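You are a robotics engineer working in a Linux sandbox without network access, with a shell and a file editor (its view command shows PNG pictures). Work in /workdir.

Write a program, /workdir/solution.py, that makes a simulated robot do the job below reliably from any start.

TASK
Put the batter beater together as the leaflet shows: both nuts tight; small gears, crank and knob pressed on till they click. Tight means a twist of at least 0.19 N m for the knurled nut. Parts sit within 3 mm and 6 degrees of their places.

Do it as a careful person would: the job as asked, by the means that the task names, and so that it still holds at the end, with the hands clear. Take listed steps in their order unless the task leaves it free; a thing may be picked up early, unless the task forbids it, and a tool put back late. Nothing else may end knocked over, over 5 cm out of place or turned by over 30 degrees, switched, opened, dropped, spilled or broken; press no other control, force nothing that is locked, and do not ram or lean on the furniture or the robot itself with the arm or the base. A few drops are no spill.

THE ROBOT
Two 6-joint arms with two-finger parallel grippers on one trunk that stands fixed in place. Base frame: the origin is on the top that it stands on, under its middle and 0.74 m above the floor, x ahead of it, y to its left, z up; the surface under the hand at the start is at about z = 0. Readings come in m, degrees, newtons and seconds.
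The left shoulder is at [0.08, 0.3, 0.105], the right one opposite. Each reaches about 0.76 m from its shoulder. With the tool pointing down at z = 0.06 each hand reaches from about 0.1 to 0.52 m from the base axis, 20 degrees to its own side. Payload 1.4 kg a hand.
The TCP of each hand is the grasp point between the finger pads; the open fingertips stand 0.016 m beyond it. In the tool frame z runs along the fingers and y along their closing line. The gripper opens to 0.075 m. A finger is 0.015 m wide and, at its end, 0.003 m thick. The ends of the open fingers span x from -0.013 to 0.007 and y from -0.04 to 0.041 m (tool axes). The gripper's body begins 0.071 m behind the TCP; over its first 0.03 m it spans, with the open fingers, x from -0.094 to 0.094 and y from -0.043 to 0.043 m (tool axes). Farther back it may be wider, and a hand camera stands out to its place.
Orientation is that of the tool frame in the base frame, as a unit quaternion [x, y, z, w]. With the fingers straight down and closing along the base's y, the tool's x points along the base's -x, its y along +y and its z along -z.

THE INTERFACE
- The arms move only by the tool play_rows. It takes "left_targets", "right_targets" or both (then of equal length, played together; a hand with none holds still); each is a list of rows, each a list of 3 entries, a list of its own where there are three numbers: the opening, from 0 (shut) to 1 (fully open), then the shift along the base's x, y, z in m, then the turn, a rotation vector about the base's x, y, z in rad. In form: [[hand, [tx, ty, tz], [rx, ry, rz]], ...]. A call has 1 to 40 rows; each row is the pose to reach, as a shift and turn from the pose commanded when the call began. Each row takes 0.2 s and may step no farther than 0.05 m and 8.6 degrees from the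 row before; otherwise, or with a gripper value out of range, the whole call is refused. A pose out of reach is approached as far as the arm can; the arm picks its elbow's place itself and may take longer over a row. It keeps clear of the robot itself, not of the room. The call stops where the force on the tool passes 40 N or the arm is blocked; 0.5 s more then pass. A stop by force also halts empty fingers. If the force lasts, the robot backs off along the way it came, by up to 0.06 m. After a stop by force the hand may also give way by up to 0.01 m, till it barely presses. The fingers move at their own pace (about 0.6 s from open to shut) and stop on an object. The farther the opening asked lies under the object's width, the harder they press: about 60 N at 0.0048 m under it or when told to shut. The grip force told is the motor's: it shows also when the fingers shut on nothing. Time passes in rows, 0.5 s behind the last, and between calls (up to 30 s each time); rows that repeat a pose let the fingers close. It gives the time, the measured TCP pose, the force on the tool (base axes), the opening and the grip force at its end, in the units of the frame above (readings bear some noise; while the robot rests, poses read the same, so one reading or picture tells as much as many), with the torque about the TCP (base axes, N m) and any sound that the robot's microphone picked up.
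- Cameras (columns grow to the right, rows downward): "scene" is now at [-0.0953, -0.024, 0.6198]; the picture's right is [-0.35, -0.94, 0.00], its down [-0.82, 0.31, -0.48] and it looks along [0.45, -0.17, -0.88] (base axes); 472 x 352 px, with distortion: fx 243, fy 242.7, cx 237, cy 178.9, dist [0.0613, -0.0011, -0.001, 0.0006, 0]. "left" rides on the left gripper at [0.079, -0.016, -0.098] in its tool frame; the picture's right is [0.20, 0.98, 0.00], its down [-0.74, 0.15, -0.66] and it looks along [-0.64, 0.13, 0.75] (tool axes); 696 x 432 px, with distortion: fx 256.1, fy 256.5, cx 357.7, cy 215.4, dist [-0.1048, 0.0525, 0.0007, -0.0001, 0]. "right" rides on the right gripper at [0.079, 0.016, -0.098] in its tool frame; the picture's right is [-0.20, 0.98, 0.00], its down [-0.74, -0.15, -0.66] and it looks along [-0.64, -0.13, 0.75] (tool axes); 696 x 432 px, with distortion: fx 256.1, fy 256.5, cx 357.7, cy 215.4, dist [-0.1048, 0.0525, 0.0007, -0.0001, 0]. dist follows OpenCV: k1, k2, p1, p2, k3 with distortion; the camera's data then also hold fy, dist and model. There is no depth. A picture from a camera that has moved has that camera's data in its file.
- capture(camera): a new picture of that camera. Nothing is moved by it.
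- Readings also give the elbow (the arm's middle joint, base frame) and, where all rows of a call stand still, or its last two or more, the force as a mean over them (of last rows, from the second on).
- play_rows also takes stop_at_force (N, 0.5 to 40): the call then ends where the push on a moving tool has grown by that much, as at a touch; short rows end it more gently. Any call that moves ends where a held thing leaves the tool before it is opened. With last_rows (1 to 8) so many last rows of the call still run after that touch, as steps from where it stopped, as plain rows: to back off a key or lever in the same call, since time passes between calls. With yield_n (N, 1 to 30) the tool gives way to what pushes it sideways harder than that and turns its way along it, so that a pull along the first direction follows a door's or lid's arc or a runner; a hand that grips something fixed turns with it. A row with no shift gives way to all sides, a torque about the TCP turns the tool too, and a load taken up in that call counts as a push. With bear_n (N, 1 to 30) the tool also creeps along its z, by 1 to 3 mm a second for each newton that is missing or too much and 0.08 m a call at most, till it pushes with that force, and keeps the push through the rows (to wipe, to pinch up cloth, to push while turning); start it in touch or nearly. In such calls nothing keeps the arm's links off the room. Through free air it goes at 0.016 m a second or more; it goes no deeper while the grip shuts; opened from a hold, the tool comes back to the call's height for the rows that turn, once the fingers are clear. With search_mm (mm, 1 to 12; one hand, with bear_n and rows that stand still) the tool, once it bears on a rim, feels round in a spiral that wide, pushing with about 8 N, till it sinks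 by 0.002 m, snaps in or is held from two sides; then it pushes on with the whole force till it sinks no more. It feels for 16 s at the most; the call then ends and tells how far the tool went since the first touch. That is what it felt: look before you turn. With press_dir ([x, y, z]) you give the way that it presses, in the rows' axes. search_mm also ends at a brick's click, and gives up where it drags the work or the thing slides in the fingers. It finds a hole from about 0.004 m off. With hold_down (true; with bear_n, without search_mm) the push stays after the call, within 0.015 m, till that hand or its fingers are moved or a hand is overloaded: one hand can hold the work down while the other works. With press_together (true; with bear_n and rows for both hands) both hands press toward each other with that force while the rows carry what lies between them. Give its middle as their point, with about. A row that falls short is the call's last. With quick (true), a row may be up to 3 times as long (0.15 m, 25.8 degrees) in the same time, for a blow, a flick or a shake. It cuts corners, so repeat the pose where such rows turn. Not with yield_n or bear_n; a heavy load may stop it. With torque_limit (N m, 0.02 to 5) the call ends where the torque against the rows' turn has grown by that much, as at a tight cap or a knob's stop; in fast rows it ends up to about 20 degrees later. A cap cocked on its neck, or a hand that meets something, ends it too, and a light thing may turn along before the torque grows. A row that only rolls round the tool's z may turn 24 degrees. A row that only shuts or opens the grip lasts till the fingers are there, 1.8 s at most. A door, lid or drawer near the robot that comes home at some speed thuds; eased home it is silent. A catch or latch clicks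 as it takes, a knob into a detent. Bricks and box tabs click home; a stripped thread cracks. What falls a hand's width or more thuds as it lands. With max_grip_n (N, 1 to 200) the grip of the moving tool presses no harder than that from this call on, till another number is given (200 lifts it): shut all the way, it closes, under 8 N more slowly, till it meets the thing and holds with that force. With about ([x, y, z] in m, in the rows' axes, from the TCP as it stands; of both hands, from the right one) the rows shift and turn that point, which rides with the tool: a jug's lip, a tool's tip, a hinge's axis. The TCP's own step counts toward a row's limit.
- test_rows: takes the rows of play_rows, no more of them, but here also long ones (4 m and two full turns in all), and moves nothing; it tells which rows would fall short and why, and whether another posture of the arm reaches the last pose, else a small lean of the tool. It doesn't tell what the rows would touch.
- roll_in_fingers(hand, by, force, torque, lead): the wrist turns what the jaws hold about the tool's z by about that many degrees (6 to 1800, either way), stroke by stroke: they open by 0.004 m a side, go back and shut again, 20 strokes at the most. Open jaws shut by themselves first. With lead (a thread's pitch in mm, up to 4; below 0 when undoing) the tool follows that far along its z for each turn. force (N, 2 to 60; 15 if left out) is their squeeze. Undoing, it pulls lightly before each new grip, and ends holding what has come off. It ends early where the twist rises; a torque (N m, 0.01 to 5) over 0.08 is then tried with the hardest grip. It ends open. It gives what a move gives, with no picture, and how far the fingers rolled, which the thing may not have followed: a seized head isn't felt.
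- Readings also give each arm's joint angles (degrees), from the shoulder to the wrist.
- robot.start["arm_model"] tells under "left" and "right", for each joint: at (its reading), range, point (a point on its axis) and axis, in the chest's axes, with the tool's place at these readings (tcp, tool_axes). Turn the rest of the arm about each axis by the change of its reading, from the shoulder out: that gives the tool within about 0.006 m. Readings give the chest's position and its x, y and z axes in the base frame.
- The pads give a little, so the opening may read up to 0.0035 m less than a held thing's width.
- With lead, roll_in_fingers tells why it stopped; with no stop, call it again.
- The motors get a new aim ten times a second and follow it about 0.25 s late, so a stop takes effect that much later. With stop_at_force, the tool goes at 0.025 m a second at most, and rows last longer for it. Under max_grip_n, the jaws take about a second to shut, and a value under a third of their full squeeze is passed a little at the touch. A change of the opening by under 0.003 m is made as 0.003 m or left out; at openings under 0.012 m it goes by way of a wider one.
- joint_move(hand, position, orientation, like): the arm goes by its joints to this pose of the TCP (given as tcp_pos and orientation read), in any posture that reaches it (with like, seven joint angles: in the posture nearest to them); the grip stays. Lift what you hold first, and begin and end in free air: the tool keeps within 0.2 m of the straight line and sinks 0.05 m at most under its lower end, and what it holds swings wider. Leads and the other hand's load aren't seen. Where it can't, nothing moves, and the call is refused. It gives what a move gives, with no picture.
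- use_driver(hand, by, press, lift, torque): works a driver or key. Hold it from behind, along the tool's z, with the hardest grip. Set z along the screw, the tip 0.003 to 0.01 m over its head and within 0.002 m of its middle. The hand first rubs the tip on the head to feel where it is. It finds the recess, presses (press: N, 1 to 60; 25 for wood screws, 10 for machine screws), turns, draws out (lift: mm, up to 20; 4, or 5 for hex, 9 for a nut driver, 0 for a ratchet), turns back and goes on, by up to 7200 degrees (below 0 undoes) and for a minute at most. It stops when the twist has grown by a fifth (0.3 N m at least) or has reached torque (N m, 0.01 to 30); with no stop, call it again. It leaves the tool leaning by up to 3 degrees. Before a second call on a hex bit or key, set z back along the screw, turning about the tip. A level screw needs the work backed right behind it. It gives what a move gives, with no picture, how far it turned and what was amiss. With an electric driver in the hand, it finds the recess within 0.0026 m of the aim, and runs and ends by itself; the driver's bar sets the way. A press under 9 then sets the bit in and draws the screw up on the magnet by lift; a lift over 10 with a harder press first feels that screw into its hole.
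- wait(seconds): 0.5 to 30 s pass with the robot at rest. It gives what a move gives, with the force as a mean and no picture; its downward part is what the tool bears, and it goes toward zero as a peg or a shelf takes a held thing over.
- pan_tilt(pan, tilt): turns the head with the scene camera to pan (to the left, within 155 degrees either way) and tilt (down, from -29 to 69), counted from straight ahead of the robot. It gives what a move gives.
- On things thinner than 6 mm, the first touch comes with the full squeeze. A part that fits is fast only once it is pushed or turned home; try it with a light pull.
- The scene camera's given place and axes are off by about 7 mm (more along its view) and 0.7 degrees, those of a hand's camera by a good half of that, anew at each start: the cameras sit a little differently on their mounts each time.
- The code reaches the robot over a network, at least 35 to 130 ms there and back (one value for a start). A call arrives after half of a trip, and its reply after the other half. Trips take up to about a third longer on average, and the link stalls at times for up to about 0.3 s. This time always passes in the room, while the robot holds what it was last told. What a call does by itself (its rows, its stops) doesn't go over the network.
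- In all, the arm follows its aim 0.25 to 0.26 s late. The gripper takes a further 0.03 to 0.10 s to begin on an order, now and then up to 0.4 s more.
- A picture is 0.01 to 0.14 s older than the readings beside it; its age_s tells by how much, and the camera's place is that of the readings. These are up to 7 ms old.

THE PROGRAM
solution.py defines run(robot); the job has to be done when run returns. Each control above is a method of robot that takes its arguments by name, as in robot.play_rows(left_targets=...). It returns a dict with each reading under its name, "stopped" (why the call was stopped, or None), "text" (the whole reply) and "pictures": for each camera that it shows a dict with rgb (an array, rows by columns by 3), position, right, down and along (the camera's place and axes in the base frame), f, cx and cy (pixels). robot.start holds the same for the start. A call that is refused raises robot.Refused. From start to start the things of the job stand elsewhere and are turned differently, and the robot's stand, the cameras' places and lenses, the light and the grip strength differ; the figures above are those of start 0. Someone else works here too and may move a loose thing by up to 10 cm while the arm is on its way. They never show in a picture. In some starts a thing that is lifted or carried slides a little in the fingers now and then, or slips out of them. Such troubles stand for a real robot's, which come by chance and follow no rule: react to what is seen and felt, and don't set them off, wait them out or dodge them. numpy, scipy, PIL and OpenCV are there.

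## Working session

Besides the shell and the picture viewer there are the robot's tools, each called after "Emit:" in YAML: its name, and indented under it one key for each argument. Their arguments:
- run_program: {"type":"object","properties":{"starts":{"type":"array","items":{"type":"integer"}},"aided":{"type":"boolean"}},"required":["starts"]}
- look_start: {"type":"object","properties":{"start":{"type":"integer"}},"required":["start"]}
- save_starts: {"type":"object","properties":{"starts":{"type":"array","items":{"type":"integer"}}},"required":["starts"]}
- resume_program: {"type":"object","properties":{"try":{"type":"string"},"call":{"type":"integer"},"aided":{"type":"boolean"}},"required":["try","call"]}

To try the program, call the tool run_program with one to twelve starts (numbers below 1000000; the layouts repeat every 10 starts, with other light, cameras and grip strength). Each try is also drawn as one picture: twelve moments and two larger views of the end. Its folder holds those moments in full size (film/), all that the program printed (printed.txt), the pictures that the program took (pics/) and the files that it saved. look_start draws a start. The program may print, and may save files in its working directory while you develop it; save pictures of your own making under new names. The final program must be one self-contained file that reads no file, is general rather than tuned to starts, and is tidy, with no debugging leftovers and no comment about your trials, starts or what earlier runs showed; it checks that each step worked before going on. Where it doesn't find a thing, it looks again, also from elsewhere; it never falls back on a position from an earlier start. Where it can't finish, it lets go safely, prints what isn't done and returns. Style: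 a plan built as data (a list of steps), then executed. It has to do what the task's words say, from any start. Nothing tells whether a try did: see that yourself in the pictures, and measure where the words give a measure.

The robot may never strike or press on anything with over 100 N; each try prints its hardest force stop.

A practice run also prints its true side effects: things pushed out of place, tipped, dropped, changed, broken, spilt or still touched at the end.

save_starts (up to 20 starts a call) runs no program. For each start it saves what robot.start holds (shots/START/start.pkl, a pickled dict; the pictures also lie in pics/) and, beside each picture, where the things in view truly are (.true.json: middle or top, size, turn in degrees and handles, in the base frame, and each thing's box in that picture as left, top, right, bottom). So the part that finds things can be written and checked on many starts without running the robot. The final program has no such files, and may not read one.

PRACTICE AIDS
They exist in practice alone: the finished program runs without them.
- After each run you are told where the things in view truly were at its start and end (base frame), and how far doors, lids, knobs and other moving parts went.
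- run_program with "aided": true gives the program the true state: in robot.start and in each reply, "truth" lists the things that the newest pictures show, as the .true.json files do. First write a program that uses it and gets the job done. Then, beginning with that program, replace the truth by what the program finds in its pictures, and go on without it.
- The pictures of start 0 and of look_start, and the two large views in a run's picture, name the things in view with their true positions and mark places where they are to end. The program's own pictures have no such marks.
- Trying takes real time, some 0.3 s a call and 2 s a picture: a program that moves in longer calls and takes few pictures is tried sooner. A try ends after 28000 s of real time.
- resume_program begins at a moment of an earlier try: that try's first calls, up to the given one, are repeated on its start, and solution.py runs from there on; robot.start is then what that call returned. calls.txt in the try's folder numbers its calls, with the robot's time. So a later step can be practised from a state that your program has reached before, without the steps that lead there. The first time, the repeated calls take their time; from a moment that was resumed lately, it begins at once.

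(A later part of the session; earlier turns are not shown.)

```bash
cd /workdir; cat src/g_room.py src/i_planning.py
```

```text
# ---------------------------------------------------------------- the room, and keeping clear of it

MAST = np.array([(-0.1, 0, z, 0.05) for z in np.arange(0, 0.7, 0.04)])
ARMS_APART = 0.025
PASSING = 0.025
LEVELS = np.array([0, 7.9, 17]) * MM


class Thing:
    """A thing in the room: lying loose, held in a hand, or in its place in the beater."""

    def __init__(self, kind, pose):
        self.kind, self.shape, self.pose = kind, SHAPES[kind], pose
        self.grip = self.base = self.seat = None

    @property
    def middle(self):
        return carry(self.pose, self.shape.middle)

    @property
    def cloud(self):
        return carry(self.pose, self.shape.cloud)

    def squared(self):
        """The pose that stands squarely on the table, the board or the plates' rest, if the thing about does."""
        up = Z * np.sign(self.pose[2, 2])
        pose = shift(self.middle) @ turn(np.cross(self.pose[:3, 2], up)) @ shift(-self.middle) @ self.pose
        pose[:3, :3] = Rotation.align_vectors([up, pose[:3, 0]], [Z, X], [np.inf, 1])[0].as_matrix()
        lowest = min(carry(pose, self.shape.cloud)[:, 2].min(), pose[2, 3])
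        pose[2, 3] += min(LEVELS - lowest, key=abs)
        change = (carry(pose, self.shape.cloud) - self.cloud)[:, 2]
        return pose if np.ptp(change) < 4.5 * MM and abs(change.mean()) < 3.6 * MM else None

    def loosely(self, fit, spread):
        """The thing's frame for a fit: free to slide, and also to tip unless it stands squarely."""
        pose, swing = self.squared(), spread / self.shape.radius
        spreads = [spread] * 3 + [swing] * 3 if pose is None else [spread, spread, 0.2 * MM, 0, 0, swing]
        return [shift(self.middle), fit.loose(spreads), shift(-self.middle) @ (self.pose if pose is None else pose)]

    def overlaps(self, other):
        """Whether two things that were found would fill the same place."""
        if other.grip is not None or "board" in (self.kind, other.kind):
            return False
        smaller, larger = sorted((self, other), key=lambda thing: thing.shape.radius)
        return np.mean(cKDTree(larger.cloud).query(smaller.cloud)[0] < 4 * MM) > 0.3


class Room:
    """What is known to stand on the table. While things are looked for, all room up to some height counts as taken."""

    def __init__(self, rig):
        self.rig, self.things, self.clutter = rig, [], np.zeros((0, 3))
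        self.unseen, self.far_side, self.rng = 0.175, 0.57, np.random.default_rng(0)
        self.missed = []

    def first(self, kind):
        return next((thing for thing in self.things if thing.kind == kind), None)

    def lacks(self, kind):
        return LOOKS[kind].count - sum(thing.kind == kind for thing in self.things)

    def loose(self, kind):
        return [thing for thing in self.things if thing.kind == kind and thing.base is None]

    def credit(self, thing):
        """Below 1 where a thing of this kind was looked for in vain before."""
        return 0.75 ** sum(other.kind == thing.kind and np.linalg.norm(other.middle - thing.middle) < 0.02 for other in self.missed)

    def floor(self, points):
        """Height of the table or the parts board under some points."""
        heights = np.zeros(points.shape[:-1])
        board = self.first("board")
        if board:
            inside = np.abs(carry(inv(board.pose), points)[..., :2]) < board.shape.cloud[:, :2].max(axis=0)
            heights[inside.all(axis=-1)] = LEVELS[1]
        return heights

    def resting(self, shape, pose):
        """The pose raised or lowered till the shape touches the floor."""
        points = carry(pose, shape.cloud)
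        return shift(0, 0, (self.floor(points) - points[:, 2]).max()) @ pose

    def space(self, arm, without=(), besides=None, alone=False):
        """The free space for an arm, leaving out some things and adding some points."""
        clouds = [thing.cloud for thing in self.things if thing.grip is None and thing not in without]
        clouds += [self.clutter, [(9, 9, 9)]] + ([] if besides is None else [besides])
        other = self.rig.other(arm)
        return Space(self, arm, np.vstack(clouds), None if alone else bulk(other, other.q))


def bulk(arm, q):
    """Coarse spheres, as rows of middle and radius, round an arm and what it holds."""
    middles, radii, _ = arm_spheres(arm.chain, q, arm.gap)
    spheres = np.c_[middles, radii][(radii > 13 * MM) | (np.arange(len(radii)) % 4 == 0)]
    if arm.load:
        points = carry(arm.chain.tool(q) @ arm.load.grip, arm.load.shape.sparse[::4])
        spheres = np.vstack([spheres, np.c_[points, np.zeros(len(points))]])
    return spheres


class Space:
    """Tells how far an arm stays from everything else, and finds it a way."""

    def __init__(self, room, arm, cloud, other):
        self.room, self.arm, self.tree = room, arm, cKDTree(cloud)
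        self.robot, self.apart = MAST if other is None else np.vstack([MAST, other]), ARMS_APART

    def margins(self, q, gap, load=None):
        """For each joint vector, the room left above the floor and the room left to all else.

        A load is given as points in the tool's frame.
        """
        if not len(q):
            return np.zeros((2, 0))
        middles, radii, links = arm_spheres(self.arm.chain, q, gap)
        coarse = (radii > 13 * MM) | (np.arange(len(radii)) % 4 == 0)
        hand, trunk = coarse & (links == 6), links < 2
        folded = np.linalg.norm(middles[:, hand, None] - middles[:, None, trunk], axis=-1) - radii[hand, None] - radii[trunk]
        others = self.robot
        if load is not None:
            middles = np.concatenate([middles, carry(self.arm.chain.tool(q), load)], axis=1)
            radii, links = np.r_[radii, np.zeros(len(load))], np.r_[links, np.full(len(load), 7)]
            coarse = np.r_[coarse, np.arange(len(load)) % 4 == 0]
            foot = np.linalg.norm(middles[:, links == 7, None] - middles[:, None, links == 0], axis=-1) - radii[links == 0]
            folded = np.minimum(folded, foot.min(axis=(1, 2), keepdims=True))
        apart = (cdist(middles[:, coarse].reshape(-1, 3), others[:, :3]) - others[:, 3]).min(axis=1).reshape(len(q), -1)
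        nearest = np.minimum(self.tree.query(middles[:, links > 0], distance_upper_bound=0.075)[0],
                             self.room.far_side - middles[:, links > 0, 0]) - radii[links > 0]
        low = middles[:, links > 1, 2] - np.maximum(self.room.floor(middles[:, links > 1]), self.room.unseen) - radii[links > 1]
        wide = np.min([folded.min(axis=(1, 2)), (apart - radii[coarse]).min(axis=1) - self.apart, nearest.min(axis=1)], axis=0)
        return np.minimum([low.min(axis=1), wide], 0.035)

    def clearance(self, q, load=None):
        """Room left round the arm for each joint vector; negative also where it is out of reach."""
        result, reached = np.full(len(q), -1.0), slack(q) > 0
        result[reached] = self.margins(q[reached], self.arm.gap, load).min(axis=0)
        return result

    def way(self, goal):
        """Joint vectors that lead from where the arm is to a goal, passing things at a safe distance."""
        arm, rng = self.arm, self.room.rng
        load = carry(arm.load.grip, arm.load.shape.sparse) if arm.load else None
        ends = np.array([arm.q, goal])
        tips, snug = arm.chain.tool(ends)[:, :3, 3], self.clearance(ends, load=load) - 3 * MM

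        def spare(q):
            away = cdist(arm.chain.tool(q)[:, :3, 3], tips)
            return self.clearance(q, load=load) - np.minimum((snug + 0.15 * away).min(axis=1), PASSING)

        def passable(start, end):
            count = 3 + int(np.abs(end - start) @ REACHES / 0.015)
            line = np.linspace(start, end, count)[1:-1]
            return all((spare(line[first::4]) >= 0).all() for first in range(min(4, len(line))))

        if passable(*ends):
            return [goal]
        raised = [q + np.array([0, -back, 0, -tip, 0, 0]) * DEG for q in ends for back in (6, 14, 25, 40) for tip in (0, 25)]
        around = np.array(raised)[rng.integers(len(raised), size=150)]
        blend = rng.random((150, 6)) * (rng.random((150, 6)) < 0.5)
        around += blend * (around[::-1] - around) + rng.standard_normal((150, 6)) * np.array([12, 12, 15, 15, 15, 20]) * DEG
        nodes = np.vstack([raised, around])
        nodes = np.vstack([ends, nodes[spare(nodes) > 3 * MM][:70]])
        costs = cdist(nodes * (REACHES + 0.1), nodes * (REACHES + 0.1)) + 0.03
        costs[0, 1], proven = np.inf, set()
        for _ in range(400):
            lengths, before = dijkstra(costs, indices=0, return_predecessors=True)
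            if np.isinf(lengths[1]):
                break
            route = [1]
            while route[0]:
                route.insert(0, before[route[0]])
            for leg in set(zip(route, route[1:])) - proven:
                if not passable(*nodes[list(leg)]):
                    costs[leg] = np.inf
                    break
                proven.add(leg)
            else:
                return list(nodes[route[1:]])
        return None


# ---------------------------------------------------------------- choosing grasps

ABOVE = 0.045
FIRMEST = 36.0
AWKWARD = 5.0


class Pinch:
    """A place where the fingers may take a part, in mm and degrees.

    bearing and roll turn the closing line from the part's y; span is the widest that the fingers pass as they leave;
    depths tell how far their tips go beyond the place; cost is how much worse than the part's best pinch it is.
    """

    def __init__(self, point, width, depths, bearing=0, roll=0, span=0, cost=0.0):
        self.frame = shift(np.array(point) * MM) @ turns(2, bearing * DEG) @ turns(0, roll * DEG)
        self.width, self.span = width * MM, max(span, width) * MM
        self.depths, self.cost = np.array(depths) * MM, cost


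class Grasp:
    """One way of holding a part: the tool's pose in the part's frame, and the middle of the touch in the tool's."""

    def __init__(self, pinch, flip, pitch, depth):
        self.width, self.span, self.pitch = pinch.width, pinch.span, pitch
        self.touch = np.array([np.interp(depth, [0, 0.008, 0.012], [0.0005, -0.0029, -0.0046]), Gripper.MIDDLE[1], 0.016 - depth])
        self.pose = pinch.frame @ turns(2, flip) @ turns(1, np.pi - pitch) @ shift(-self.touch)
        self.cost = pinch.cost + 0.1 * (pinch.depths.max() - depth) / MM + 0.4 * pitch ** 2


class Part:
    """How a kind of part is handled: its weight, the turns that leave it looking the same, and its pinches."""

    def __init__(self, kind, weight, copies, *pinches, reversible=False):
        self.shape, self.weight, self.pinches = SHAPES[kind], weight, pinches
        self.turns = turns(2, np.arange(copies) * 2 * np.pi / copies)
        if reversible:
            self.turns = np.vstack([self.turns, self.turns @ shift(self.shape.height * Z) @ turns(1, np.pi)])

    def grasps(self):
        """The grasps in which nothing but the fingers' faces meets the part."""
        skin, grasps = cKDTree(self.shape.cloud), []
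        for pinch in self.pinches:
            spheres = gripper(pinch.width + 5 * MM).spheres
            margin = spheres[:, 3] + np.interp(-spheres[:, 2], [-0.012, 0.06], [0, 5 * MM])
            for flip in (0,) if self.shape.is_round else (0, np.pi):
                for pitch, depth in itertools.product(np.arange(-140, 141, 10) * DEG, pinch.depths):
                    grasp = Grasp(pinch, flip, pitch, depth)
                    leeway = self.leeway(grasp)
                    if leeway > 0.5 * MM and (skin.query(carry(grasp.pose, spheres[:, :3]))[0] > margin).all():
                        grasp.cost += 2 * np.exp(-leeway / (1.5 * MM))
                        grasps.append(grasp)
        return grasps

    def leeway(self, grasp):
        """How far the fingers' faces may be off before they shut on a wider place of the part."""
        x, y, z = (carry(inv(grasp.pose), self.shape.cloud) - Gripper.MIDDLE).T
        back, inner = (np.interp(-z, -Gripper.SECTIONS[:, 0], Gripper.SECTIONS[:, column]) for column in (1, 2))
        proud = np.abs(y) - grasp.width / 2 - inner
        return np.max([z - 16 * MM, x - 6 * MM, back - x], axis=0)[(proud > 1.5 * MM) & (proud < 8 * MM)].min(initial=1)

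    def distrust(self, failed):
        """Makes grasps that are like one that failed less likely to be chosen."""
        for grasp in self.grasps:
            grasp.cost += (grasp.width == failed.width) * np.exp(-((grasp.pitch - failed.pitch) / (15 * DEG)) ** 2)

    def tools(self, pose):
        """The tool's poses for each look-alike turn of the part and each grasp."""
        return pose @ self.turns[:, None] @ np.array([grasp.pose for grasp in self.grasps])


def rim_pinch(bearing):
    return Pinch((-66.3 * np.sin(bearing * DEG), 66.3 * np.cos(bearing * DEG), 72), 2, (11,), bearing, span=8, cost=abs(bearing) / 60)


ROUND = 24
PARTS = {kind: Part(kind, *details, reversible=kind == "sleeve") for kind, details in {
    "pot": (2.0, 2, *map(rim_pinch, (-35, -20, 0, 20, 35))),
    "beater": (0.3, ROUND, Pinch((0, 0, 83), 11.7, (4, 8)), Pinch((0, 0, 104), 5.8, (3, 7), cost=0.6),
               Pinch((0, 0, 30), 42, (12,), cost=4.0)),
    "bridge": (1.7, 2, *(Pinch((x, 0, 4), 44, (2, 4, 7), cost=x / 30) for x in (0, 20, 45))),
    "small gear": (0.1, ROUND, Pinch((0, 0, 14.2), 14.8, (2, 3.5))),
    "drive gear": (1.2, ROUND, Pinch((0, 0, 25), 17.8, (4, 7, 11))),
    "sleeve": (0.05, ROUND, Pinch((0, 0, 12), 15.2, (4, 7))),
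    "cover": (1.0, 2, *(Pinch((x, 0, 3.7), 50, (2, 4, 7), cost=x / 30) for x in (0, 20, 45))),
    "nut": (0.4, ROUND, Pinch((0, 0, 7.6), 24.3, (3,))),
    "crank": (0.9, 1, Pinch((0, 0, 7), 21.4, (4, 7)), Pinch((22, 0, 6), 14, (4, 7), cost=0.3),
              Pinch((58, 0, 22), 5.8, (4, 7), 90, cost=1.0), *(Pinch((28, 0, 5.5), 11.1, (4,), roll=roll) for roll in (90, -90))),
    "knob": (0.1, ROUND, Pinch((0, 0, 29), 25.4, (4, 8), cost=0.4), Pinch((0, 0, 12), 17.6, (4, 7), span=25.4)),
}.items()}


def station_costs(space, part, pose, rise, leaving):
    """How awkward it is to have a part at a pose and so far above it, for each look-alike turn and each grasp."""
    tools, chain = part.tools(pose), space.arm.chain
    costs = np.full(tools.shape[:2], np.inf)
    usable = (np.abs(tools[..., 2, 1]) < 0.55) & (slack(chain.solve(tools)) > 1.5 * DEG)
    if not usable.any():
        return costs
    low, high = chain.solve(tools[usable]), chain.reach(shift(rise * Z) @ tools[usable])
    leaning = angle_between(chain.tool(high)[:, :3, 2], tools[usable][:, :3, 2])
    found = (1.2 * np.exp(-np.minimum(slack(low), slack(high)) / (6 * DEG)) + leaning / (3 * DEG)
             + 0.3 * (low[:, 4] / (60 * DEG)) ** 2 + 0.15 * (low[:, 5] / (90 * DEG)) ** 2)
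    found[slack(high) <= 0] = np.inf
    gaps = np.array([grasp.span if leaving else grasp.width for grasp in part.grasps])[np.nonzero(usable)[1]] + 6 * MM
    for q, gap in itertools.product((low, high), np.unique(gaps)):
        some = np.isfinite(found) & (gaps == gap)
        under, beside = space.margins(q[some], gap)
        found[some] += np.where(np.minimum(under, beside) > -1.2 * MM, 2.5 * np.exp(-beside / (4 * MM)) + np.exp(-under / (1.5 * MM)), np.inf)
    costs[usable] = found
    return costs


def pressing_costs(arm, part, pose):
    """How badly each look-alike turn and grasp suits a firm push along the part's axis: by the strain on the wrist."""
    q = arm.chain.solve(part.tools(pose))
    frames = arm.chain.frames(q)
    levers = [np.cross(frames[..., joint, :3, axis], pose[:3, 3] - frames[..., joint, :3, 3])[..., 2] for joint, axis in enumerate(JOINT_AXES)]
    strain = -FIRMEST * np.stack(levers, axis=-1) / STIFFNESS
    return np.nan_to_num(np.linalg.norm(strain[..., 3:], axis=-1) / (25 * DEG)) + 3 * (slack(q + strain) < 0)


def stroke_costs(costs):
    """For each turn and grasp of a round part: the cost of the best clockwise stroke that starts there."""
    worst = np.maximum.accumulate([np.roll(costs, steps, axis=0) for steps in range(15)])
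    return (worst + 20 / (np.arange(15) + 1)[:, None, None]).min(axis=0) - 2


class Carry:
    """A way to take a part to a pose: the arm, the grasp, and the look-alike turn of the part to which that refers."""

    def __init__(self, arm, part, start_costs, end, end_costs):
        totals = start_costs.min(axis=0) + end_costs.min(axis=0) + [grasp.cost for grasp in part.grasps]
        best = totals.argmin()
        start_turn, end_turn = (part.turns[costs[:, best].argmin()] for costs in (start_costs, end_costs))
        self.arm, self.grasp, self.cost, self.end, self.last = arm, copy.copy(part.grasps[best]), totals[best], end, True
        self.grasp.pose, self.relabel = end_turn @ self.grasp.pose, start_turn @ inv(end_turn)


def stopovers(room, thing):
    """Poses in which a thing could rest on the bare table, with room round it and within easy reach of both arms."""
    grid = table_grid(((0.12, -0.3), (0.46, 0.4)), 0, 0.015).reshape(-1, 3)
    others = np.vstack([other.cloud for other in room.things if other is not thing] + [room.clutter])
    others, shape = cKDTree(others[:, :2]), thing.shape
    merit = np.minimum(others.query(grid[:, :2])[0], 0.075)
    merit -= 0.12 * np.linalg.norm(grid - room.first("stand").middle * [1, 0.5, 0], axis=1)
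    for _ in range(3):
        spot = grid[merit.argmax()]
        merit[np.linalg.norm(grid - spot, axis=1) < 0.09] = -np.inf
        for rest in LOOKS[thing.kind].rests:
            count = 1 if shape.is_round and rest[2, 2] > 0.99 else 0 if rest[2, 2] < -0.99 else 7
            for swing in turns(2, np.arange(count) * 2 * np.pi / 7):
                pose = room.resting(shape, shift(spot) @ swing @ rest @ shift(-shape.middle))
                if others.query(carry(pose, shape.sparse)[:, :2])[0].min() > 0.012:
                    yield pose


def seat_costs(space, step, seat):
    """How awkward it is to put a step's part on and fasten it, for each look-alike turn and each grasp."""
    part = PARTS[step.kind]
    costs = station_costs(space, part, seat, step.travel + HOVER, True)
    if step.fastening == "press":
        return costs + 0.3 * pressing_costs(space.arm, part, seat)
    return stroke_costs(costs) if step.fastening == "screw" else costs


def plan_hold(room, thing, step):
    """The best way to take hold of a part that is on its pins."""
    costs = {arm: seat_costs(room.space(arm, [thing], alone=True), step, thing.pose) for arm in room.rig.arms.values()}
    return min((Carry(arm, PARTS[thing.kind], costs[arm], thing.pose, costs[arm]) for arm in costs), key=lambda way: way.cost)


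def plan_carry(room, thing, step, seat):
    """The best way to take a thing to its seat, or else to a stopover from where that is easier."""
    part, arms = PARTS[thing.kind], list(room.rig.arms.values())
    spaces = {arm: room.space(arm, [thing], alone=True) for arm in arms}
    picks = {arm: station_costs(spaces[arm], part, thing.pose, ABOVE, False) for arm in arms}
    seats = {arm: seat_costs(spaces[arm], step, seat) for arm in arms}
    best = min((Carry(arm, part, picks[arm], seat, seats[arm]) for arm in arms), key=lambda way: way.cost)
    for pose in stopovers(room, thing) if best.cost > AWKWARD else ():
        stops = {arm: station_costs(spaces[arm], part, pose, ABOVE, False) for arm in arms}
        way = min((Carry(arm, part, picks[arm], pose, stops[arm]) for arm in arms), key=lambda way: way.cost)
        way.cost = 1 + 0.6 * way.cost + min(Carry(arm, part, stops[arm], seat, seats[arm]).cost for arm in arms)
        if way.cost < best.cost:
            best, way.last = way, False
    return best


def viewpoints(space, points, solids, eyes, distances, elevations):
    """Joint vectors, best first, from which an arm's camera sees some points, across the sight of other eyes."""
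    arm, rng, middle, count = space.arm, space.room.rng, points.mean(axis=0), 8000
    distance, height = rng.uniform(*distances, count), rng.uniform(*elevations, count) * DEG
    cameras = turns(2, rng.uniform(-np.pi, np.pi, count)) @ turns(1, np.pi / 2 + height)
    sights = cameras[:, :3, 2].copy()
    cameras = (cameras @ turns(2, rng.uniform(-np.pi, np.pi, count)) @ turns(0, rng.uniform(-30, 5, count) * DEG)
               @ turns(1, rng.uniform(-38, 38, count) * DEG))
    cameras[:, :3, 3] = middle - distance[:, None] * sights
    q = arm.chain.solve(cameras @ inv(arm.chain.mount))
    q, cameras, sights, distance = (values[slack(q) > 6 * DEG] for values in (q, cameras, sights, distance))
    merit = -0.25 * np.abs(q - arm.q) @ REACHES - distance / distances[0] + 0.8 * sights[:, 2]
    for eye in eyes:
        merit -= 1.5 * (unit(sights[:, :2]) @ unit((middle - eye)[:2])) ** 2
    merit += 3 * arm.lens.shows(arm.lens.pixels(carry(inv(cameras), points)), 25).mean(axis=1)
    order = np.argsort(-merit)[:700]
    order = order[space.clearance(q[order]) > 14 * MM][:120]
    for k in order:
        fingers = moved_solids(gripper(arm.gap).solids, cameras[k] @ inv(arm.chain.mount))
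        merit[k] -= 4 * hidden(cameras[k, :3, 3], points, np.concatenate([*solids, fingers])).mean()
    return q[order[np.argsort(-merit[order])]]
```

```bash
cd /workdir; cat src/b2_shapes.py; cat dev/ex10.py; cat dev/mk.sh dev/lg.sh dev/st.py; ls dev
```

```text
def rod(radius, low, high, tip=0.0, **how):
    """A cylinder, with a chamfer of the given height at its top."""
    top = [(radius, high - tip), (radius - min(tip, 1.4), high)] if tip else [(radius, high)]
    return Round([(radius, low)] + top, **how)


def hole(radius, low, high, at=(0, 0), unseen=()):
    return Round([(radius, low), (radius, high)], at, kind="hole", unseen=unseen)


def plate(length, width, corner, low, high, at=(0, 0), **how):
    return rod(corner, low, high, at=at, half=(length / 2 - corner, width / 2 - corner), **how)


POSTS = ((92.2, 0), (-92.2, 0))
SHAFTS = ((32.5, 0), (-32.5, 0))
CRANK_PIN = (58, 0)
SHAPES = {
    "stand": Shape(plate(229.7, 134.4, 30, 3, 14.5),
                   *(Round([(5.8, 14.5), (5.8, 110.7), (4.8, 111.7), (2.85, 111.7), (2.85, 162.3), (1.6, 164.3)], at)
                     for at in POSTS)),
    "pot": Shape(Round([(67.3, 0), (67.3, 83), (66.9, 84.3)], kind="wall", unseen=(1,)), rod(64, 0, 3, kind="room"),
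                 *(rod(2.45, 3, 59, 2.5, at=at) for at in SHAFTS),
                 *(plate(46, 27.9, 7, 67.7, 81, (side * 84.7, 0)) for side in (1, -1)),
                 *(hole(6.4, 67.7, 81, at) for at in POSTS)),
    "beater": Shape(Round([(5.85, 0), (5.85, 90), (4.9, 91), (2.9, 91), (2.9, 111.2), (1.5, 113.7)]),
                    Round([(12, 1), (21, 15), (21, 42), (10, 60)], kind="room")),
    "bridge": Shape(plate(212, 44, 12.3, 0, 8), rod(3.7, 8, 22.5, 2),
                    *(hole(3.15, 0, 8, at) for at in POSTS), *(hole(3, 0, 8, at) for at in SHAFTS)),
    "small gear": Shape(rod(7.4, 7, 18.3, 0.6, unseen=(0,)), rod(12, 0, 8, kind="room")),
    "drive gear": Shape(Round([(18.8, 0), (18.8, 7.4), (8.9, 7.4), (8.9, 34.3), (7.4, 35.8), (3.95, 35.8), (3.95, 44), (3, 45)],
                              unseen=(0,)), rod(22.5, 0, 7.4, kind="room")),
    "sleeve": Shape(rod(7.6, 0, 20.8), hole(4.1, 0, 20.8)),
    "cover": Shape(plate(212, 50, 12.7, 0, 7.4), hole(9, 0, 7.4), *(hole(3.65, 0, 7.4, at) for at in POSTS)),
    "nut": Shape(rod(12.15, 0, 11.7, 0.8), hole(3.1, 0, 11.7)),
    "crank": Shape(rod(10.7, 0, 13.3), plate(62, 14, 6, 0, 11.1, (35, 0)), rod(2.9, 11.1, 29.8, 1, at=CRANK_PIN),
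                   hole(4.3, 0, 9, unseen=(1,))),
    "knob": Shape(Round([(9.1, 0), (8.6, 19.6), (11.2, 23), (12.7, 29), (12, 34), (8.1, 37.8), (3, 39)]),
                  hole(3.5, 0, 18, unseen=(1,))),
    "board": Shape(plate(279.6, 210, 1, 0, 7.9), *(rod(2.3, 7.9, 36, at=(96, y)) for y in (-30, 55))),
}


class Look:
    """How a kind of thing shows on the table.

    outline is the share of its model's edges that a picture shows. colour is its brightness, redness and blueness
    against the table's, in logarithms; shiny things show by their edges. rests are the rotation vectors, in degrees,
    with which it can lie still, and perches the heights at which it may lie.
    """

    def __init__(self, count, outline, colour=None, rests=((0, 0, 0),), shiny=False, perches=(0,), seen_at=12):
        self.count, self.outline, self.colour, self.shiny = count, outline, colour and np.array(colour), shiny
        self.rests = [turn(np.array(rest) * DEG) for rest in rests]
        self.perches, self.seen_at = np.array(perches) * MM, seen_at * MM


BLACK = (-1.57, 0.05, -0.04)
UPRIGHT, OVERTURNED, ON_SIDE = (0, 0, 0), (180, 0, 0), (90, 0, 0)
LOOKS = {
    "stand": Look(1, 0.55, (-0.64, -0.41, -0.39)),
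    "board": Look(1, 0.65, (-0.64, 0.39, -0.29)),
    "pot": Look(1, 0.4, shiny=True, seen_at=80),
    "cover": Look(1, 0.62, (-0.93, 1.28, -0.19), perches=(0, 17)),
    "bridge": Look(1, 0.58, (-0.37, 0.12, -0.11), perches=(0, 17)),
    "drive gear": Look(1, 0.37, (-0.94, 0.43, -1.26), (UPRIGHT, (112, 0, 0))),
    "knob": Look(1, 0.42, (-0.75, 1.06, -0.13), (UPRIGHT, (82, 0, 0))),
    "sleeve": Look(2, 0.48, BLACK, (UPRIGHT, ON_SIDE)),
    "small gear": Look(2, 0.54, (0, 0.12, -0.125), (UPRIGHT, OVERTURNED, ON_SIDE)),
    "nut": Look(2, 0.55, (-0.2, 0.1, -0.07), (UPRIGHT, ON_SIDE), shiny=True),
    "beater": Look(2, 0.4, None, (UPRIGHT, (103, 0, 0)), shiny=True),
    "crank": Look(1, 0.4, (-0.25, 0.08, -0.06), (UPRIGHT, ON_SIDE, (-90, 0, 0)), shiny=True),
}
LARGE = ("stand", "board", "pot", "cover", "bridge")
SMALL = tuple(kind for kind in LOOKS if kind not in LARGE)
def run(robot):
    job = start(robot, RESUME)
    try:
        if RESUME is None: job.survey(); save(job, 'survey'); say('lacks', [k for k in LOOKS if job.room.lacks(k)])
        for step in PLAN[:UPTO]:
            if step.name not in job.built: job.do(step); save(job, step.name)
        _print('all done')
    except Exception:
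        say(traceback.format_exc()); save(job); _print('failed', step.name)
    job.finish()
#!/bin/bash
# mk.sh exfile UPTO [run_startS/sNNNN]
cd /workdir
if [ -n "$3" ]; then echo "RESUME = '/workdir/runs/$3.pkl'" > /tmp/cfg.py; else echo "RESUME = None" > /tmp/cfg.py; fi
echo "UPTO = $2" >> /tmp/cfg.py
dev/build.sh dev/harness.py /tmp/cfg.py dev/$1.py
#!/bin/bash
# lg.sh run [exclude-regex] : compact log
cut -c1-${W:-150} /workdir/runs/$1/log.txt | uniq | grep -v '^ *\(File\|\^\|~\|return\|r = \|Traceback\|try:\)' | grep -Ev "${2:-poise|glance}" | sed 's/ t[0-9]* r[0-9]*\]/]/; s/  */ /g'
# load a saved state offline: from st import *; job=load('018_start0/s0185')
import sys,glob,pickle,numpy as np,time
G={'__name__':'<run_path>'}
src=''.join(open(f).read() for f in sorted(glob.glob('/workdir/src/*.py')))
exec(compile(src,'src','exec'),G); globals().update({k:v for k,v in G.items() if k!='__name__'})
np.set_printoptions(precision=2, suppress=True, linewidth=200)
class _U(pickle.Unpickler):
    def persistent_load(self, p):
        return None if p[0]=='robot' else SHAPES[p[1]] if p[0]=='shape' else G[p[1]] if p[0]=='class' else next(s for s in PLAN if s.name==p[1])
def load(p): return _U(open(f'/workdir/runs/{p}.pkl','rb')).load()[0]
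def rec(r): return pickle.load(open(f'/workdir/runs/{r}/rec.pkl','rb'))
def mm(v): return np.round(np.asarray(v)*1e3,1)
def dev6(P): return f'{mm(P[:3,3])} {np.round(rotation_of(P)/DEG,1)}'
def nearest(job,arm,q=None):
    mid,rad,links=arm_spheres(arm.chain,arm.q if q is None else q,arm.gap); out=[]
    for t in job.room.things:
        if t.grip is None:
            d,i=cKDTree(t.cloud).query(mid); k=np.argmin(d-rad); out.append((mm(d[k]-rad[k]),t.kind,links[k],mm(carry(inv(arm.tool),mid[k])),mm(carry(inv(t.pose),t.cloud[i[k]]))))
    return sorted(out,key=lambda o:o[0])[:3]
an10.py
an11.py
an12.py
an13.py
an4.py
an9.py
anchor.py
ba.py
base0.py
build.sh
busy.py
cal8.py
cam0.py
clut.py
col.py
cover.py
det1.py
det2.py
det3.py
ed.py
ex1.py
ex10.py
ex11.py
ex12.py
ex13.py
ex14.py
ex15.py
ex2.py
ex3.py
ex4.py
ex5.py
ex6.py
ex7.py
ex8.py
ex9.py
families.py
fitfinger.py
fitk.py
fitk2.py
fitk3.py
fitk4.py
fitshape.py
gauge.py
harness.py
kin.py
lg.sh
lib.py
mk.sh
mont.py
plan1.py
plan2.py
prep0.py
selfc.py
sfm.py
show.py
showfit.py
st.py
sv.py
sv2.py
zoom.py
```

```bash
cd /workdir; cat dev/harness.py; cat src/h_finding.py
```

```text
# ================================================================ DEV HARNESS
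import os, pickle, time, sys, traceback
np.set_printoptions(precision=2, suppress=True, linewidth=200)
LOG = open('log.txt', 'w', buffering=1)
class Dev:
    calls = 0; t = 0; truth = {}; n = 0; t0 = time.time(); rec = []; tag = ''
_print = print
def say(*a): _print(f'[{Dev.calls} t{Dev.t:.0f} r{time.time()-Dev.t0:.0f}]', *a, file=LOG)
def mm(v): return np.round(np.asarray(v) * 1e3, 1)
def dev6(P): return f'{mm(P[:3,3])} {np.round(rotation_of(P)/DEG,1)}'
_call = Rig.call
def call(self, control, **a):
    Dev.calls += 1
    r = _call(self, control, **a)
    Dev.t = r.get('time_s', Dev.t)
    if control not in ('capture', 'test_rows'): Dev.last = r
    if r.get('truth'): Dev.truth = r['truth']
    if control == 'test_rows' and 'short' in r['text']: say('TEST', r['text'][:150])
    if control not in ('capture', 'test_rows'):
        odd = [l for l in r['text'].splitlines() if not l.startswith(('left_', 'right_', 'left joints', 'right joints', 'time_s', 'chest', 'head'))]
        odd = ' / '.join(odd)
        if odd != getattr(Dev, 'odd', ''): say('TEXT', control, odd[:600])
        Dev.odd = odd
    return r
Rig.call = call
_play = Arm.play
def play(self, path, **o):
    q0, a0, b = self.motors, self.aim, self.droop(self.q)
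    try: return _play(self, path, **o)
    finally: Dev.rec.append((Dev.calls, self.hand, q0, a0, np.array(path), b, self.motors, self.gap, self.load and self.load.kind))
Arm.play = play
def wrap_(cls, name, after=None, before=None):
    f = getattr(cls, name)
    def g(self, *a, **k):
        c = Dev.calls; b = before(self, *a, **k) if before else None
        r = f(self, *a, **k)
        if after: after(self, r, Dev.calls - c, b, *a, **k)
        return r
    setattr(cls, name, g)
wrap_(Arm, 'poise', lambda s, r, n, b, pose, pts, tol: say(f'  poise {n}x miss {mm(b)} -> {mm(s.miss(pose, pts))} h {mm((carry(s.tool, pts) - carry(pose, pts))[:, 2])} bias {s.bias/DEG}'),
      lambda s, pose, pts, tol: s.miss(pose, pts))
wrap_(Arm, 'dip', lambda s, r, n, b, pt, h, *a: say(f'  dip {n}x left {mm(carry(s.tool, pt)[2] - h)} dq {(s.q - b)/DEG}'), lambda s, pt, h, *a: s.q)
wrap_(Arm, 'rub', lambda s, r, n, b, pose, pt, *a: say(f'  rub {a} off {mm(carry(s.tool, pt) - carry(pose, pt))}'))
wrap_(Arm, 'push', lambda s, r, n, b, pt, f, *t: say(f'  push {f} {t} moved {mm(carry(s.tool, pt) - b)} F {Dev.last[s.hand+"_contact_force"]} M {Dev.last[s.hand+"_moment"]}'), lambda s, pt, *a: carry(s.tool, pt))
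wrap_(Job, 'take', lambda s, r, n, b, way, thing: say(f'  took gap {mm(way.arm.gap)} N {Dev.last[way.arm.hand+"_grip_force"]} off {dev6(thing.grip @ way.grasp.pose)}'),
      lambda s, way, thing: say(f'TAKE {thing.kind} {way.arm.hand} p{way.grasp.pitch/DEG:.0f} w{mm(way.grasp.width)} c{way.cost:.1f} at {mm(thing.middle)} up {thing.pose[2,2]:.2f}'))
wrap_(Arm, 'holds', lambda s, r, n, b: r or say('  NOT HELD gap', mm(s.gap)))
wrap_(Job, 'look_for', lambda s, r, n, b, kinds, *a: say('  LOOKED', n, 'calls; lacks', [k for k in LOOKS if s.room.lacks(k)], [(t.kind, mm(t.middle).tolist(), round(t.pose[2, 2], 2)) for k in kinds for t in s.room.loose(k)]), lambda s, kinds, *a: say('LOOK FOR', kinds, a))
wrap_(Job, 'attempt', before=lambda s, step: say('STEP', step.name))
def print(*a):
    e = sys.exc_info()[2]
    say('PRINT', *a, '<' + '>'.join(f.name for f in traceback.extract_tb(e) if f.name not in ('g', 'do', 'attempt')) if e else '')
wrap_(Job, 'put_down', before=lambda s, arm, pose: say('PUT DOWN', dev6(pose)))
wrap_(Job, 'height', lambda s, r, n, b, arm, step, seat: say(f'  height {mm(r)} of {mm(step.travel)}', dev6(inv(seat) @ arm.tool @ arm.load.grip)))
wrap_(Job, 'lower', lambda s, r, n, b, *a: s.height(*a))
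wrap_(Job, 'press', lambda s, r, n, b, *a: s.height(*a))
wrap_(Job, 'is_home', lambda s, r, n, b, step: say('CHECK', step.name, r, dev6(inv(s.seat(step)) @ s.threaded.pose), truths(step.kind)[:120]))
def nuts(): return ' '.join(f"z{t['centre'][2]*1e3:.0f} y{t.get('yaw')} t{t.get('tilt')}" for t in Dev.truth if ('nut' in t['name'] and t['centre'][2] > .1) or 'stand' in t['name'])
wrap_(Job, 'gauge', lambda s, r, n, b, step, *a: step.kind == 'nut' and say(f'  nut h {mm(r[0])} twist before {b} {nuts()}'), lambda s, *a: getattr(Dev, 'tw', None))
wrap_(Job, 'tighten', lambda s, r, n, b, arm, path: say('  TIGHTEN', r, n, 'calls, last', arm.twist, 'gap', mm(arm.gap)))
wrap_(Job, 'stroke', lambda s, r, n, b, *a: say(f'  stroke {r[-1]/DEG:.0f}'))
wrap_(Arm, 'set_gap', before=lambda s, *a, **k: setattr(Dev, 'tw', Dev.last[s.hand + '_moment'][2] if hasattr(Dev, 'last') else None))
def overlay(fit, picture, points, size=420):
    views = fit.views; fit.views = [v for v in views if v[0] is picture]
    tr = list(fit.trace(range(len(fit.things)))); fit.views = views
    px = picture.project(points); c = (px.min(0) + px.max(0)) / 2; h = max(np.ptp(px, axis=0).max() / 2 + 30, 55); h = min(h, 350)
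    s = size / (2 * h); x0, y0 = c - h
    i = cv2.warpAffine(np.ascontiguousarray(picture.rgb[..., ::-1]), np.array([[s, 0, -x0 * s], [0, s, -y0 * s]]), (size, size), flags=cv2.INTER_CUBIC)
    i = (255 * (i / 255.) ** .8).astype(np.uint8)
    for t in tr:
        for p, r in zip(t['pixels'], t['rows']):
            cv2.circle(i, tuple(int(v) for v in (p - [x0, y0]) * s * 16), 12, (0, 255, 0) if t['thing'] == len(fit.things) - 1 else (255, 0, 255), -1, cv2.LINE_AA, 4)
    return np.ascontiguousarray(i[::-1, ::-1])
_locate = Glance.locate
def locate(self, thing):
    t0 = time.process_time(); c = _locate(self, thing); Dev.n += 1
    pts = np.vstack([carry(self.where(thing), thing.shape.sparse), self.focus.data])
    ims = [overlay(self, p, pts) for p, _ in self.views]
    name = f'g{Dev.calls:04d}_{thing.kind.replace(" ", "")}'
    while os.path.exists(name + '.jpg'): name += '_'
    im = np.hstack(ims); cv2.putText(im, f'{name} {c:.2f}', (3, 14), 0, .5, (0, 255, 255), 1); cv2.imwrite(name + '.jpg', im)
    k = [f for f in self.frames[thing] if isinstance(f, tuple)][-1]; m = self.motion(k)
    cams = ' '.join(f"{p.camera[0]}{mm(self.pose(f)[:3,3] - (self.rig.chains[p.camera].tool(p.joints[p.camera]) @ self.rig.chains[p.camera].mount)[:3,3])}" for p, f in self.views)
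    others = ' '.join(f'{t.kind[:3]}{self.clearness(t):.2f}' for t in self.numbers if t is not thing)
    say(f'  glance {thing.kind} {c:.2f} moved {mm(m[:3])} {np.round(m[3:]/DEG,1)} cams {cams} | {others}')
    return c
Glance.locate = locate
class _P(pickle.Pickler):
    def persistent_id(self, o):
        if o is Dev.robot: return ('robot', 0)
        if isinstance(o, Shape): return ('shape', next(k for k, v in SHAPES.items() if v is o))
        if isinstance(o, Step): return ('step', o.name)
        if isinstance(o, type) and o.__module__ == Shape.__module__: return ('class', o.__name__)
class _U(pickle.Unpickler):
    def persistent_load(self, p):
        return Dev.robot if p[0] == 'robot' else SHAPES[p[1]] if p[0] == 'shape' else globals()[p[1]] if p[0] == 'class' else next(s for s in PLAN if s.name == p[1])
def save(job, tag=''):
    with open(f's{Dev.calls:04d}.pkl', 'wb') as f: _P(f).dump((job, Dev.calls))
    pickle.dump(Dev.rec, open('rec.pkl', 'wb')); say('SAVED', tag)
def start(robot, path=None):
    Dev.robot = robot
    if path is None: return Job(robot)
    job, Dev.calls = _U(open(path, 'rb')).load()
    if not hasattr(job, 'arms'): job.arms, job.threaded, job.lost, job.room.unseen, job.room.missed = list(job.rig.arms.values()), None, [], 0, []
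    return job
def truths(kind=None):
    return ' '.join(f"{t['name'].split()[-1]}{mm(t['centre']).astype(int).tolist()}y{t.get('yaw')}t{t.get('tilt')}" for t in Dev.truth if 'centre' in t and t['centre'][2] > .045 and (kind is None or kind.split()[-1] in t['name']))
import fcntl, ctypes, gc
def _slot(*a):
    while True:
        for k in range(4):
            f = open(f'/tmp/slot{k}', 'a')
            try: fcntl.flock(f, fcntl.LOCK_EX | fcntl.LOCK_NB); Dev.slot = f; return
            except OSError: f.close()
        import select; select.select([], [], [], 1)
def _free(*a):
    gc.collect(); ctypes.CDLL('libc.so.6').malloc_trim(0)
    if getattr(Dev, 'slot', None): Dev.slot.close(); Dev.slot = None
wrap_(Calibration, '__init__', before=_slot); wrap_(Job, 'survey', _free); wrap_(Job, 'look_for', _free)


# ---------------------------------------------------------------- finding things on the table

CELL = 2 * MM
TABLE = ((0.04, -0.72), (0.68, 0.64))


def table_grid(region, height, cell):
    grid = np.meshgrid(*(np.arange(low, high, cell) for low, high in zip(*region)), [height], indexing="ij")
    return np.stack(grid, axis=-1)[:, :, 0]


def table_features(picture):
    """For each pixel: its colour against the table's, and how near it is to an edge; nothing where the robot is."""
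    logs = np.log(cv2.GaussianBlur(picture.rgb.astype(np.float32), (0, 0), 0.7) + 4)
    colours = np.dstack([logs.mean(axis=2), logs[..., 0] - logs[..., 1], logs[..., 2] - logs[..., 1]])
    softer = np.log(np.exp(logs) + 8)
    slope = np.sqrt(sum(cv2.Scharr(softer, -1, dx, 1 - dx) ** 2 for dx in (0, 1)).sum(axis=2)) / 32
    features = np.dstack([colours, cv2.GaussianBlur(np.clip((slope - 0.02) / 0.06, 0, 1), (0, 0), 1.5)])
    features[picture.covered(picture.blockers, 8)] = np.nan
    pixels = picture.project(table_grid(((0.08, -0.65), (0.6, 0.5)), 0, 0.008).reshape(-1, 3))
    seen = sample(features, pixels[picture.shows(pixels)])[:, :3]
    seen = seen[(np.abs(seen[:, 1:] - [-0.11, 0.03]) < 0.13).all(axis=1)]
    if len(seen) < 100:
        return np.full_like(features, np.nan)
    table = np.median(seen, axis=0)
    for _ in range(5):
        table = np.average(seen, axis=0, weights=np.exp(-0.5 * np.sum(((seen - table) / [0.4, 0.03, 0.03]) ** 2, axis=1)))
    return features - np.float32([*table, 0])


def likeness(colours, colour):
    """From 0 to 1: how much these colours are like the given one."""
    spread = 0.045 + 0.25 * np.linalg.norm(colour[1:]) + 0.3 * (colour[0] < -1)
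    return np.exp(-0.5 * np.sum(((colours[..., :3] - colour) / [0.4, spread, spread]) ** 2, axis=-1))


def presence(features, look):
    """From 0 to 1: how much these features speak for a thing with that look."""
    coloured = 0 if look.colour is None else likeness(features, look.colour)
    metallic = np.exp(-np.maximum(np.abs(features[..., 1:3] - [0.15, -0.12]).max(axis=-1) - 0.25, 0) / 0.15)
    glint = np.maximum(features[..., 3], np.clip((features[..., 0] - 0.1) / 0.2, 0, 1) * (features[..., 1] > 0.04))
    return np.float32(np.maximum(coloured, look.shiny * metallic * glint))


def opened(image, width):
    """An image without its bright patches that are less than so many cells wide."""
    return cv2.morphologyEx(np.float32(image), cv2.MORPH_OPEN, cv2.getStructuringElement(cv2.MORPH_ELLIPSE, (width, width)))


def bulky(bare):
    """The cells of a view from above that belong to something much larger than a small part."""
    return ndimage.binary_dilation(opened(ndimage.binary_closing(bare < 0.5, iterations=2), 27), iterations=2)


def footprint(points):
    """Filters that average over a patch shaped like these points from above, and over a border round it."""
    reach = int(np.abs(points[:, :2]).max() / CELL) + 9
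    patch = np.zeros((2 * reach + 1,) * 2, bool)
    patch[tuple((points[:, :2] / CELL).round().astype(int).T + reach)] = True
    patch = ndimage.binary_closing(patch, np.ones((3, 3)))
    gap = ndimage.distance_transform_edt(~patch)
    border = (gap > 2) & (gap < 8)
    return np.float32(patch / patch.sum()), np.float32(border / border.sum())


class Search:
    """Looks for things in a set of pictures whose poses are known."""

    def __init__(self, room, pictures):
        self.room, self.pictures, self.top_views = room, pictures, {}
        for picture in pictures:
            if picture.features is None:
                picture.features = table_features(picture)

    def features_at(self, points):
        """What most pictures show at some points of the room."""
        stack = np.full((len(self.pictures),) + points.shape[:-1] + (4,), np.nan, np.float32)
        for layer, picture in zip(stack, self.pictures):
            pixels, sight = picture.project(points), picture.pose[:3, 3] - points
            seen = picture.shows(pixels) & (sight[..., 2] > 0.33 * np.linalg.norm(sight, axis=-1))
            layer[seen] = sample(picture.features, pixels[seen])
        count = np.isfinite(stack).sum(axis=0)
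        stack.sort(axis=0)
        return np.nan_to_num(np.take_along_axis(stack, (count * [0.49, 0.49, 0.49, 0.3]).astype(int)[None], 0)[0]) * (count > 1)

    def top_view(self, height):
        if height not in self.top_views:
            strips = np.array_split(table_grid(TABLE, height, CELL), 8)
            self.top_views[height] = np.vstack([self.features_at(strip) for strip in strips])
        return self.top_views[height]

    def bareness(self, features, points):
        """From 0 to 1: how much features seen at some points look like the bare table or board."""
        table = likeness(features * np.float32([0.5, 1, 1, 1]), np.zeros(3))
        return np.maximum(table, likeness(features, LOOKS["board"].colour) * (self.room.floor(points) > 0))

    def hints(self, kind, limit):
        """Places where the view from above suggests a kind of thing: some rough poses for each."""
        look, shape = LOOKS[kind], SHAPES[kind]
        grid, view = table_grid(TABLE, look.seen_at, CELL), self.top_view(look.seen_at)
        signs = presence(np.dstack([view[..., :3], opened(view[..., 3], 7)]), look)
        if kind == "pot":
            signs = np.maximum(view[..., 3], likeness(view, np.array(BLACK)))
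        bare = self.bareness(view, grid)
        if kind in SMALL:
            signs[bulky(bare)] = 0
        for thing in self.room.things:
            if thing.kind != "board" and thing.grip is None:
                low = thing.cloud[thing.cloud[:, 2] < look.seen_at + 0.03, :2]
                taken = cKDTree(low).query(grid[..., :2], distance_upper_bound=5 * MM)[0] < 1
                signs[taken], bare[taken] = 0, 0.7
        against = np.float32((1 if kind == "pot" else 0.5) * signs + (0.4 if kind in SMALL else 0.2) * (1 - bare))
        answers, upper = [], shape.cloud[shape.cloud[:, 2] > look.seen_at - 15 * MM]
        for rest in look.rests:
            count = 48 if kind in LARGE else 1 if shape.is_round and abs(rest[2, 2]) > 0.99 else 24
            poses = turns(2, np.arange(count) * 2 * np.pi / count) @ rest @ shift(-shape.middle)
            strengths = np.empty((count, *signs.shape), np.float32)
            for strength, (patch, border) in zip(strengths, (footprint(carry(pose, upper)) for pose in poses)):
                strength[:] = cv2.filter2D(signs, -1, patch, borderType=cv2.BORDER_CONSTANT) - cv2.filter2D(against, -1, border)
            answers.append((poses, strengths))
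        best = np.max([strengths.max(axis=0) for _, strengths in answers], axis=0)
        for _ in range(limit):
            if best.max() < 0.1:
                return
            apart = np.linalg.norm(grid - grid.reshape(-1, 3)[best.argmax()], axis=-1)
            near, guesses = apart < np.clip(0.35 * shape.radius, 0.008, 0.016), []
            for poses, strengths in answers:
                chosen = np.argsort(-strengths[:, near].max(axis=1))[:1 if kind in LARGE else 3]
                for k in np.union1d(chosen, (chosen + len(poses) // 2) % len(poses)):
                    guesses.append(shift(grid[near][strengths[k, near].argmax()] * [1, 1, 0]) @ poses[k])
            yield guesses
            best[apart < max(0.6 * shape.radius, 0.02)] = 0

    def best_views(self, point, count=8):
        """The pictures that show a point from nearest."""
        clear = [picture for picture in self.pictures if picture.shows(picture.project(point), 10)
                 and not hidden(picture.pose[:3, 3], point[None], picture.blockers)[0]]
        return sorted(clear, key=lambda picture: np.linalg.norm(picture.pose[:3, 3] - point))[:count]

    def trial(self, kind, pose, pictures, spread):
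        """A fit of one thing that may move about its middle by the spreads given."""
        fit, middle = Fit(), carry(pose, SHAPES[kind].middle)
        for picture in pictures:
            fit.view(picture, [picture.pose])
        fit.thing(SHAPES[kind], [shift(middle), fit.loose(spread), shift(-middle) @ pose])
        for thing in self.room.things:
            if thing.kind in ("pot", "stand") and thing.grip is None:
                fit.thing(thing.shape, [thing.pose])
        return fit

    def examine(self, kind, poses):
        """Fits a thing's outline from each of some rough poses; gives the best one's merit and pose."""
        look, shape = LOOKS[kind], SHAPES[kind]
        lever = max(shape.radius, 0.02)
        spread = [4 * MM, 4 * MM, 2 * MM, 2 * MM / lever, 2 * MM / lever, 4 * MM / lever]
        if kind in SMALL and np.ptp(self.room.floor(carry(poses[0], shape.cloud))) > 0:
            poses, spread[3:5] = poses[:1] + poses, [4.5 * MM / lever] * 2
        if not self.room.things:
            spread = [4 * MM, 4 * MM, 5 * MM, 1 * DEG, 1 * DEG, 2 * DEG]
        pictures = self.best_views(carry(poses[0], shape.middle) * [1, 1, 0] + look.seen_at * Z)
        if len(pictures) < 2:
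            return 0.0, poses[0]
        fits = [self.trial(kind, shift(perch * Z) @ self.room.resting(shape, pose), pictures, spread)
                for pose in poses for perch in look.perches]
        scores = [fit.seek([0], np.arange(6), self.room.rng, 1500 if number < 2 else 600) for number, fit in enumerate(fits)]
        results = []
        for fit in (fits[k] for k in np.argsort(scores)[-3:]):
            fit = self.trial(kind, fit.pose(fit.things[0][1]), pictures, 1.5 * np.array(spread))
            fit.refine([0], (3, 2, 1.5))
            support, mass = fit.support(0)
            results.append((support * mass / (mass + 25), fit.pose(fit.things[0][1])))
        support, pose = max(results, key=lambda result: result[0])
        present = presence(self.features_at(carry(pose, shape.sparse)), look).mean()
        return support / look.outline * min(0.5 + present, 1), pose

    def find(self, kinds):
        """Adds the things of these kinds that the room still lacks, the clearest first."""
        found = []
        for kind in filter(self.room.lacks, kinds):
            clear = []
            for poses in self.hints(kind, 24 if LOOKS[kind].shiny else 5):
                merit, pose = self.examine(kind, poses)
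                thing = Thing(kind, pose)
                found.append((merit, thing))
                if merit * self.room.credit(thing) > 0.92 and not any(map(thing.overlaps, clear)):
                    clear.append(thing)
                if len(clear) == self.room.lacks(kind):
                    break
        for merit, thing in sorted(found, key=lambda entry: -entry[0] * self.room.credit(entry[1])):
            if merit > 0.55 and self.room.lacks(thing.kind) and not any(map(thing.overlaps, self.room.things)):
                self.room.things.append(thing)

    def clutter(self, landmarks):
        """Points on all that stands on the table besides the things that were found."""
        grid, view = table_grid(TABLE, 12 * MM, CELL), self.top_view(12 * MM)
        taken = (bulky(self.bareness(view, grid)) & (self.room.floor(grid) == 0))[::3, ::3]
        feet, brown = grid[::3, ::3][taken] * [1, 1, 0], likeness(view, LOOKS["board"].colour)[::3, ::3][taken] > 0.4
        apart = cKDTree(np.vstack([thing.cloud[:, :2] for thing in self.room.things])).query(feet[:, :2])[0]
        sheet = leaflet_plane(landmarks)
        rise = (feet[:, 0] - sheet[0] - sheet[1] * feet[:, 1]) / sheet[2]
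        slopes = [feet + height * Z + (height - rise)[:, None] * sheet[2] * X for height in np.arange(0, 0.28, 0.007)]
        leaflets = np.vstack([slope[(rise > 0.05) & (rise < 0.08)] for slope in slopes] + [(feet + rise[:, None] * Z)[(rise > 0) & (apart > 0.045)]])
        columns = feet[(apart > 0.03) & (rise < -0.02), None] + np.arange(0.02, 0.11, 0.01)[:, None] * Z
        free = np.zeros(columns.shape[:2])
        for picture in self.pictures:
            bare = np.maximum(likeness(picture.features * np.float32([0.5, 1, 1, 1]), np.zeros(3)),
                              likeness(picture.features, LOOKS["board"].colour))
            free += sample(opened(bare > 0.5, 5), picture.project(columns)) > 0.5
        return thinned(np.vstack([feet[brown & (rise < 0)] + LEVELS[1] * Z, leaflets, columns[free < 2]]), 6 * MM)


def leaflet_plane(landmarks):
    """The leaning leaflets' face as a, b and c in x = a + b y + c z."""
    high = landmarks[(landmarks[:, 2] > 0.03) & (landmarks[:, 0] > 0.45)]
    if len(high) < 30:
        return np.array([9, 0, 1])
    terms, weights = np.c_[np.ones(len(high)), high[:, 1:]], np.ones(len(high))
    for spread in np.geomspace(0.03, 0.002, 8):
        plane = np.linalg.lstsq(terms * weights[:, None], high[:, 0] * weights, rcond=None)[0]
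        weights = 1 / (1 + ((terms @ plane - high[:, 0]) / spread) ** 2)
    return plane
```

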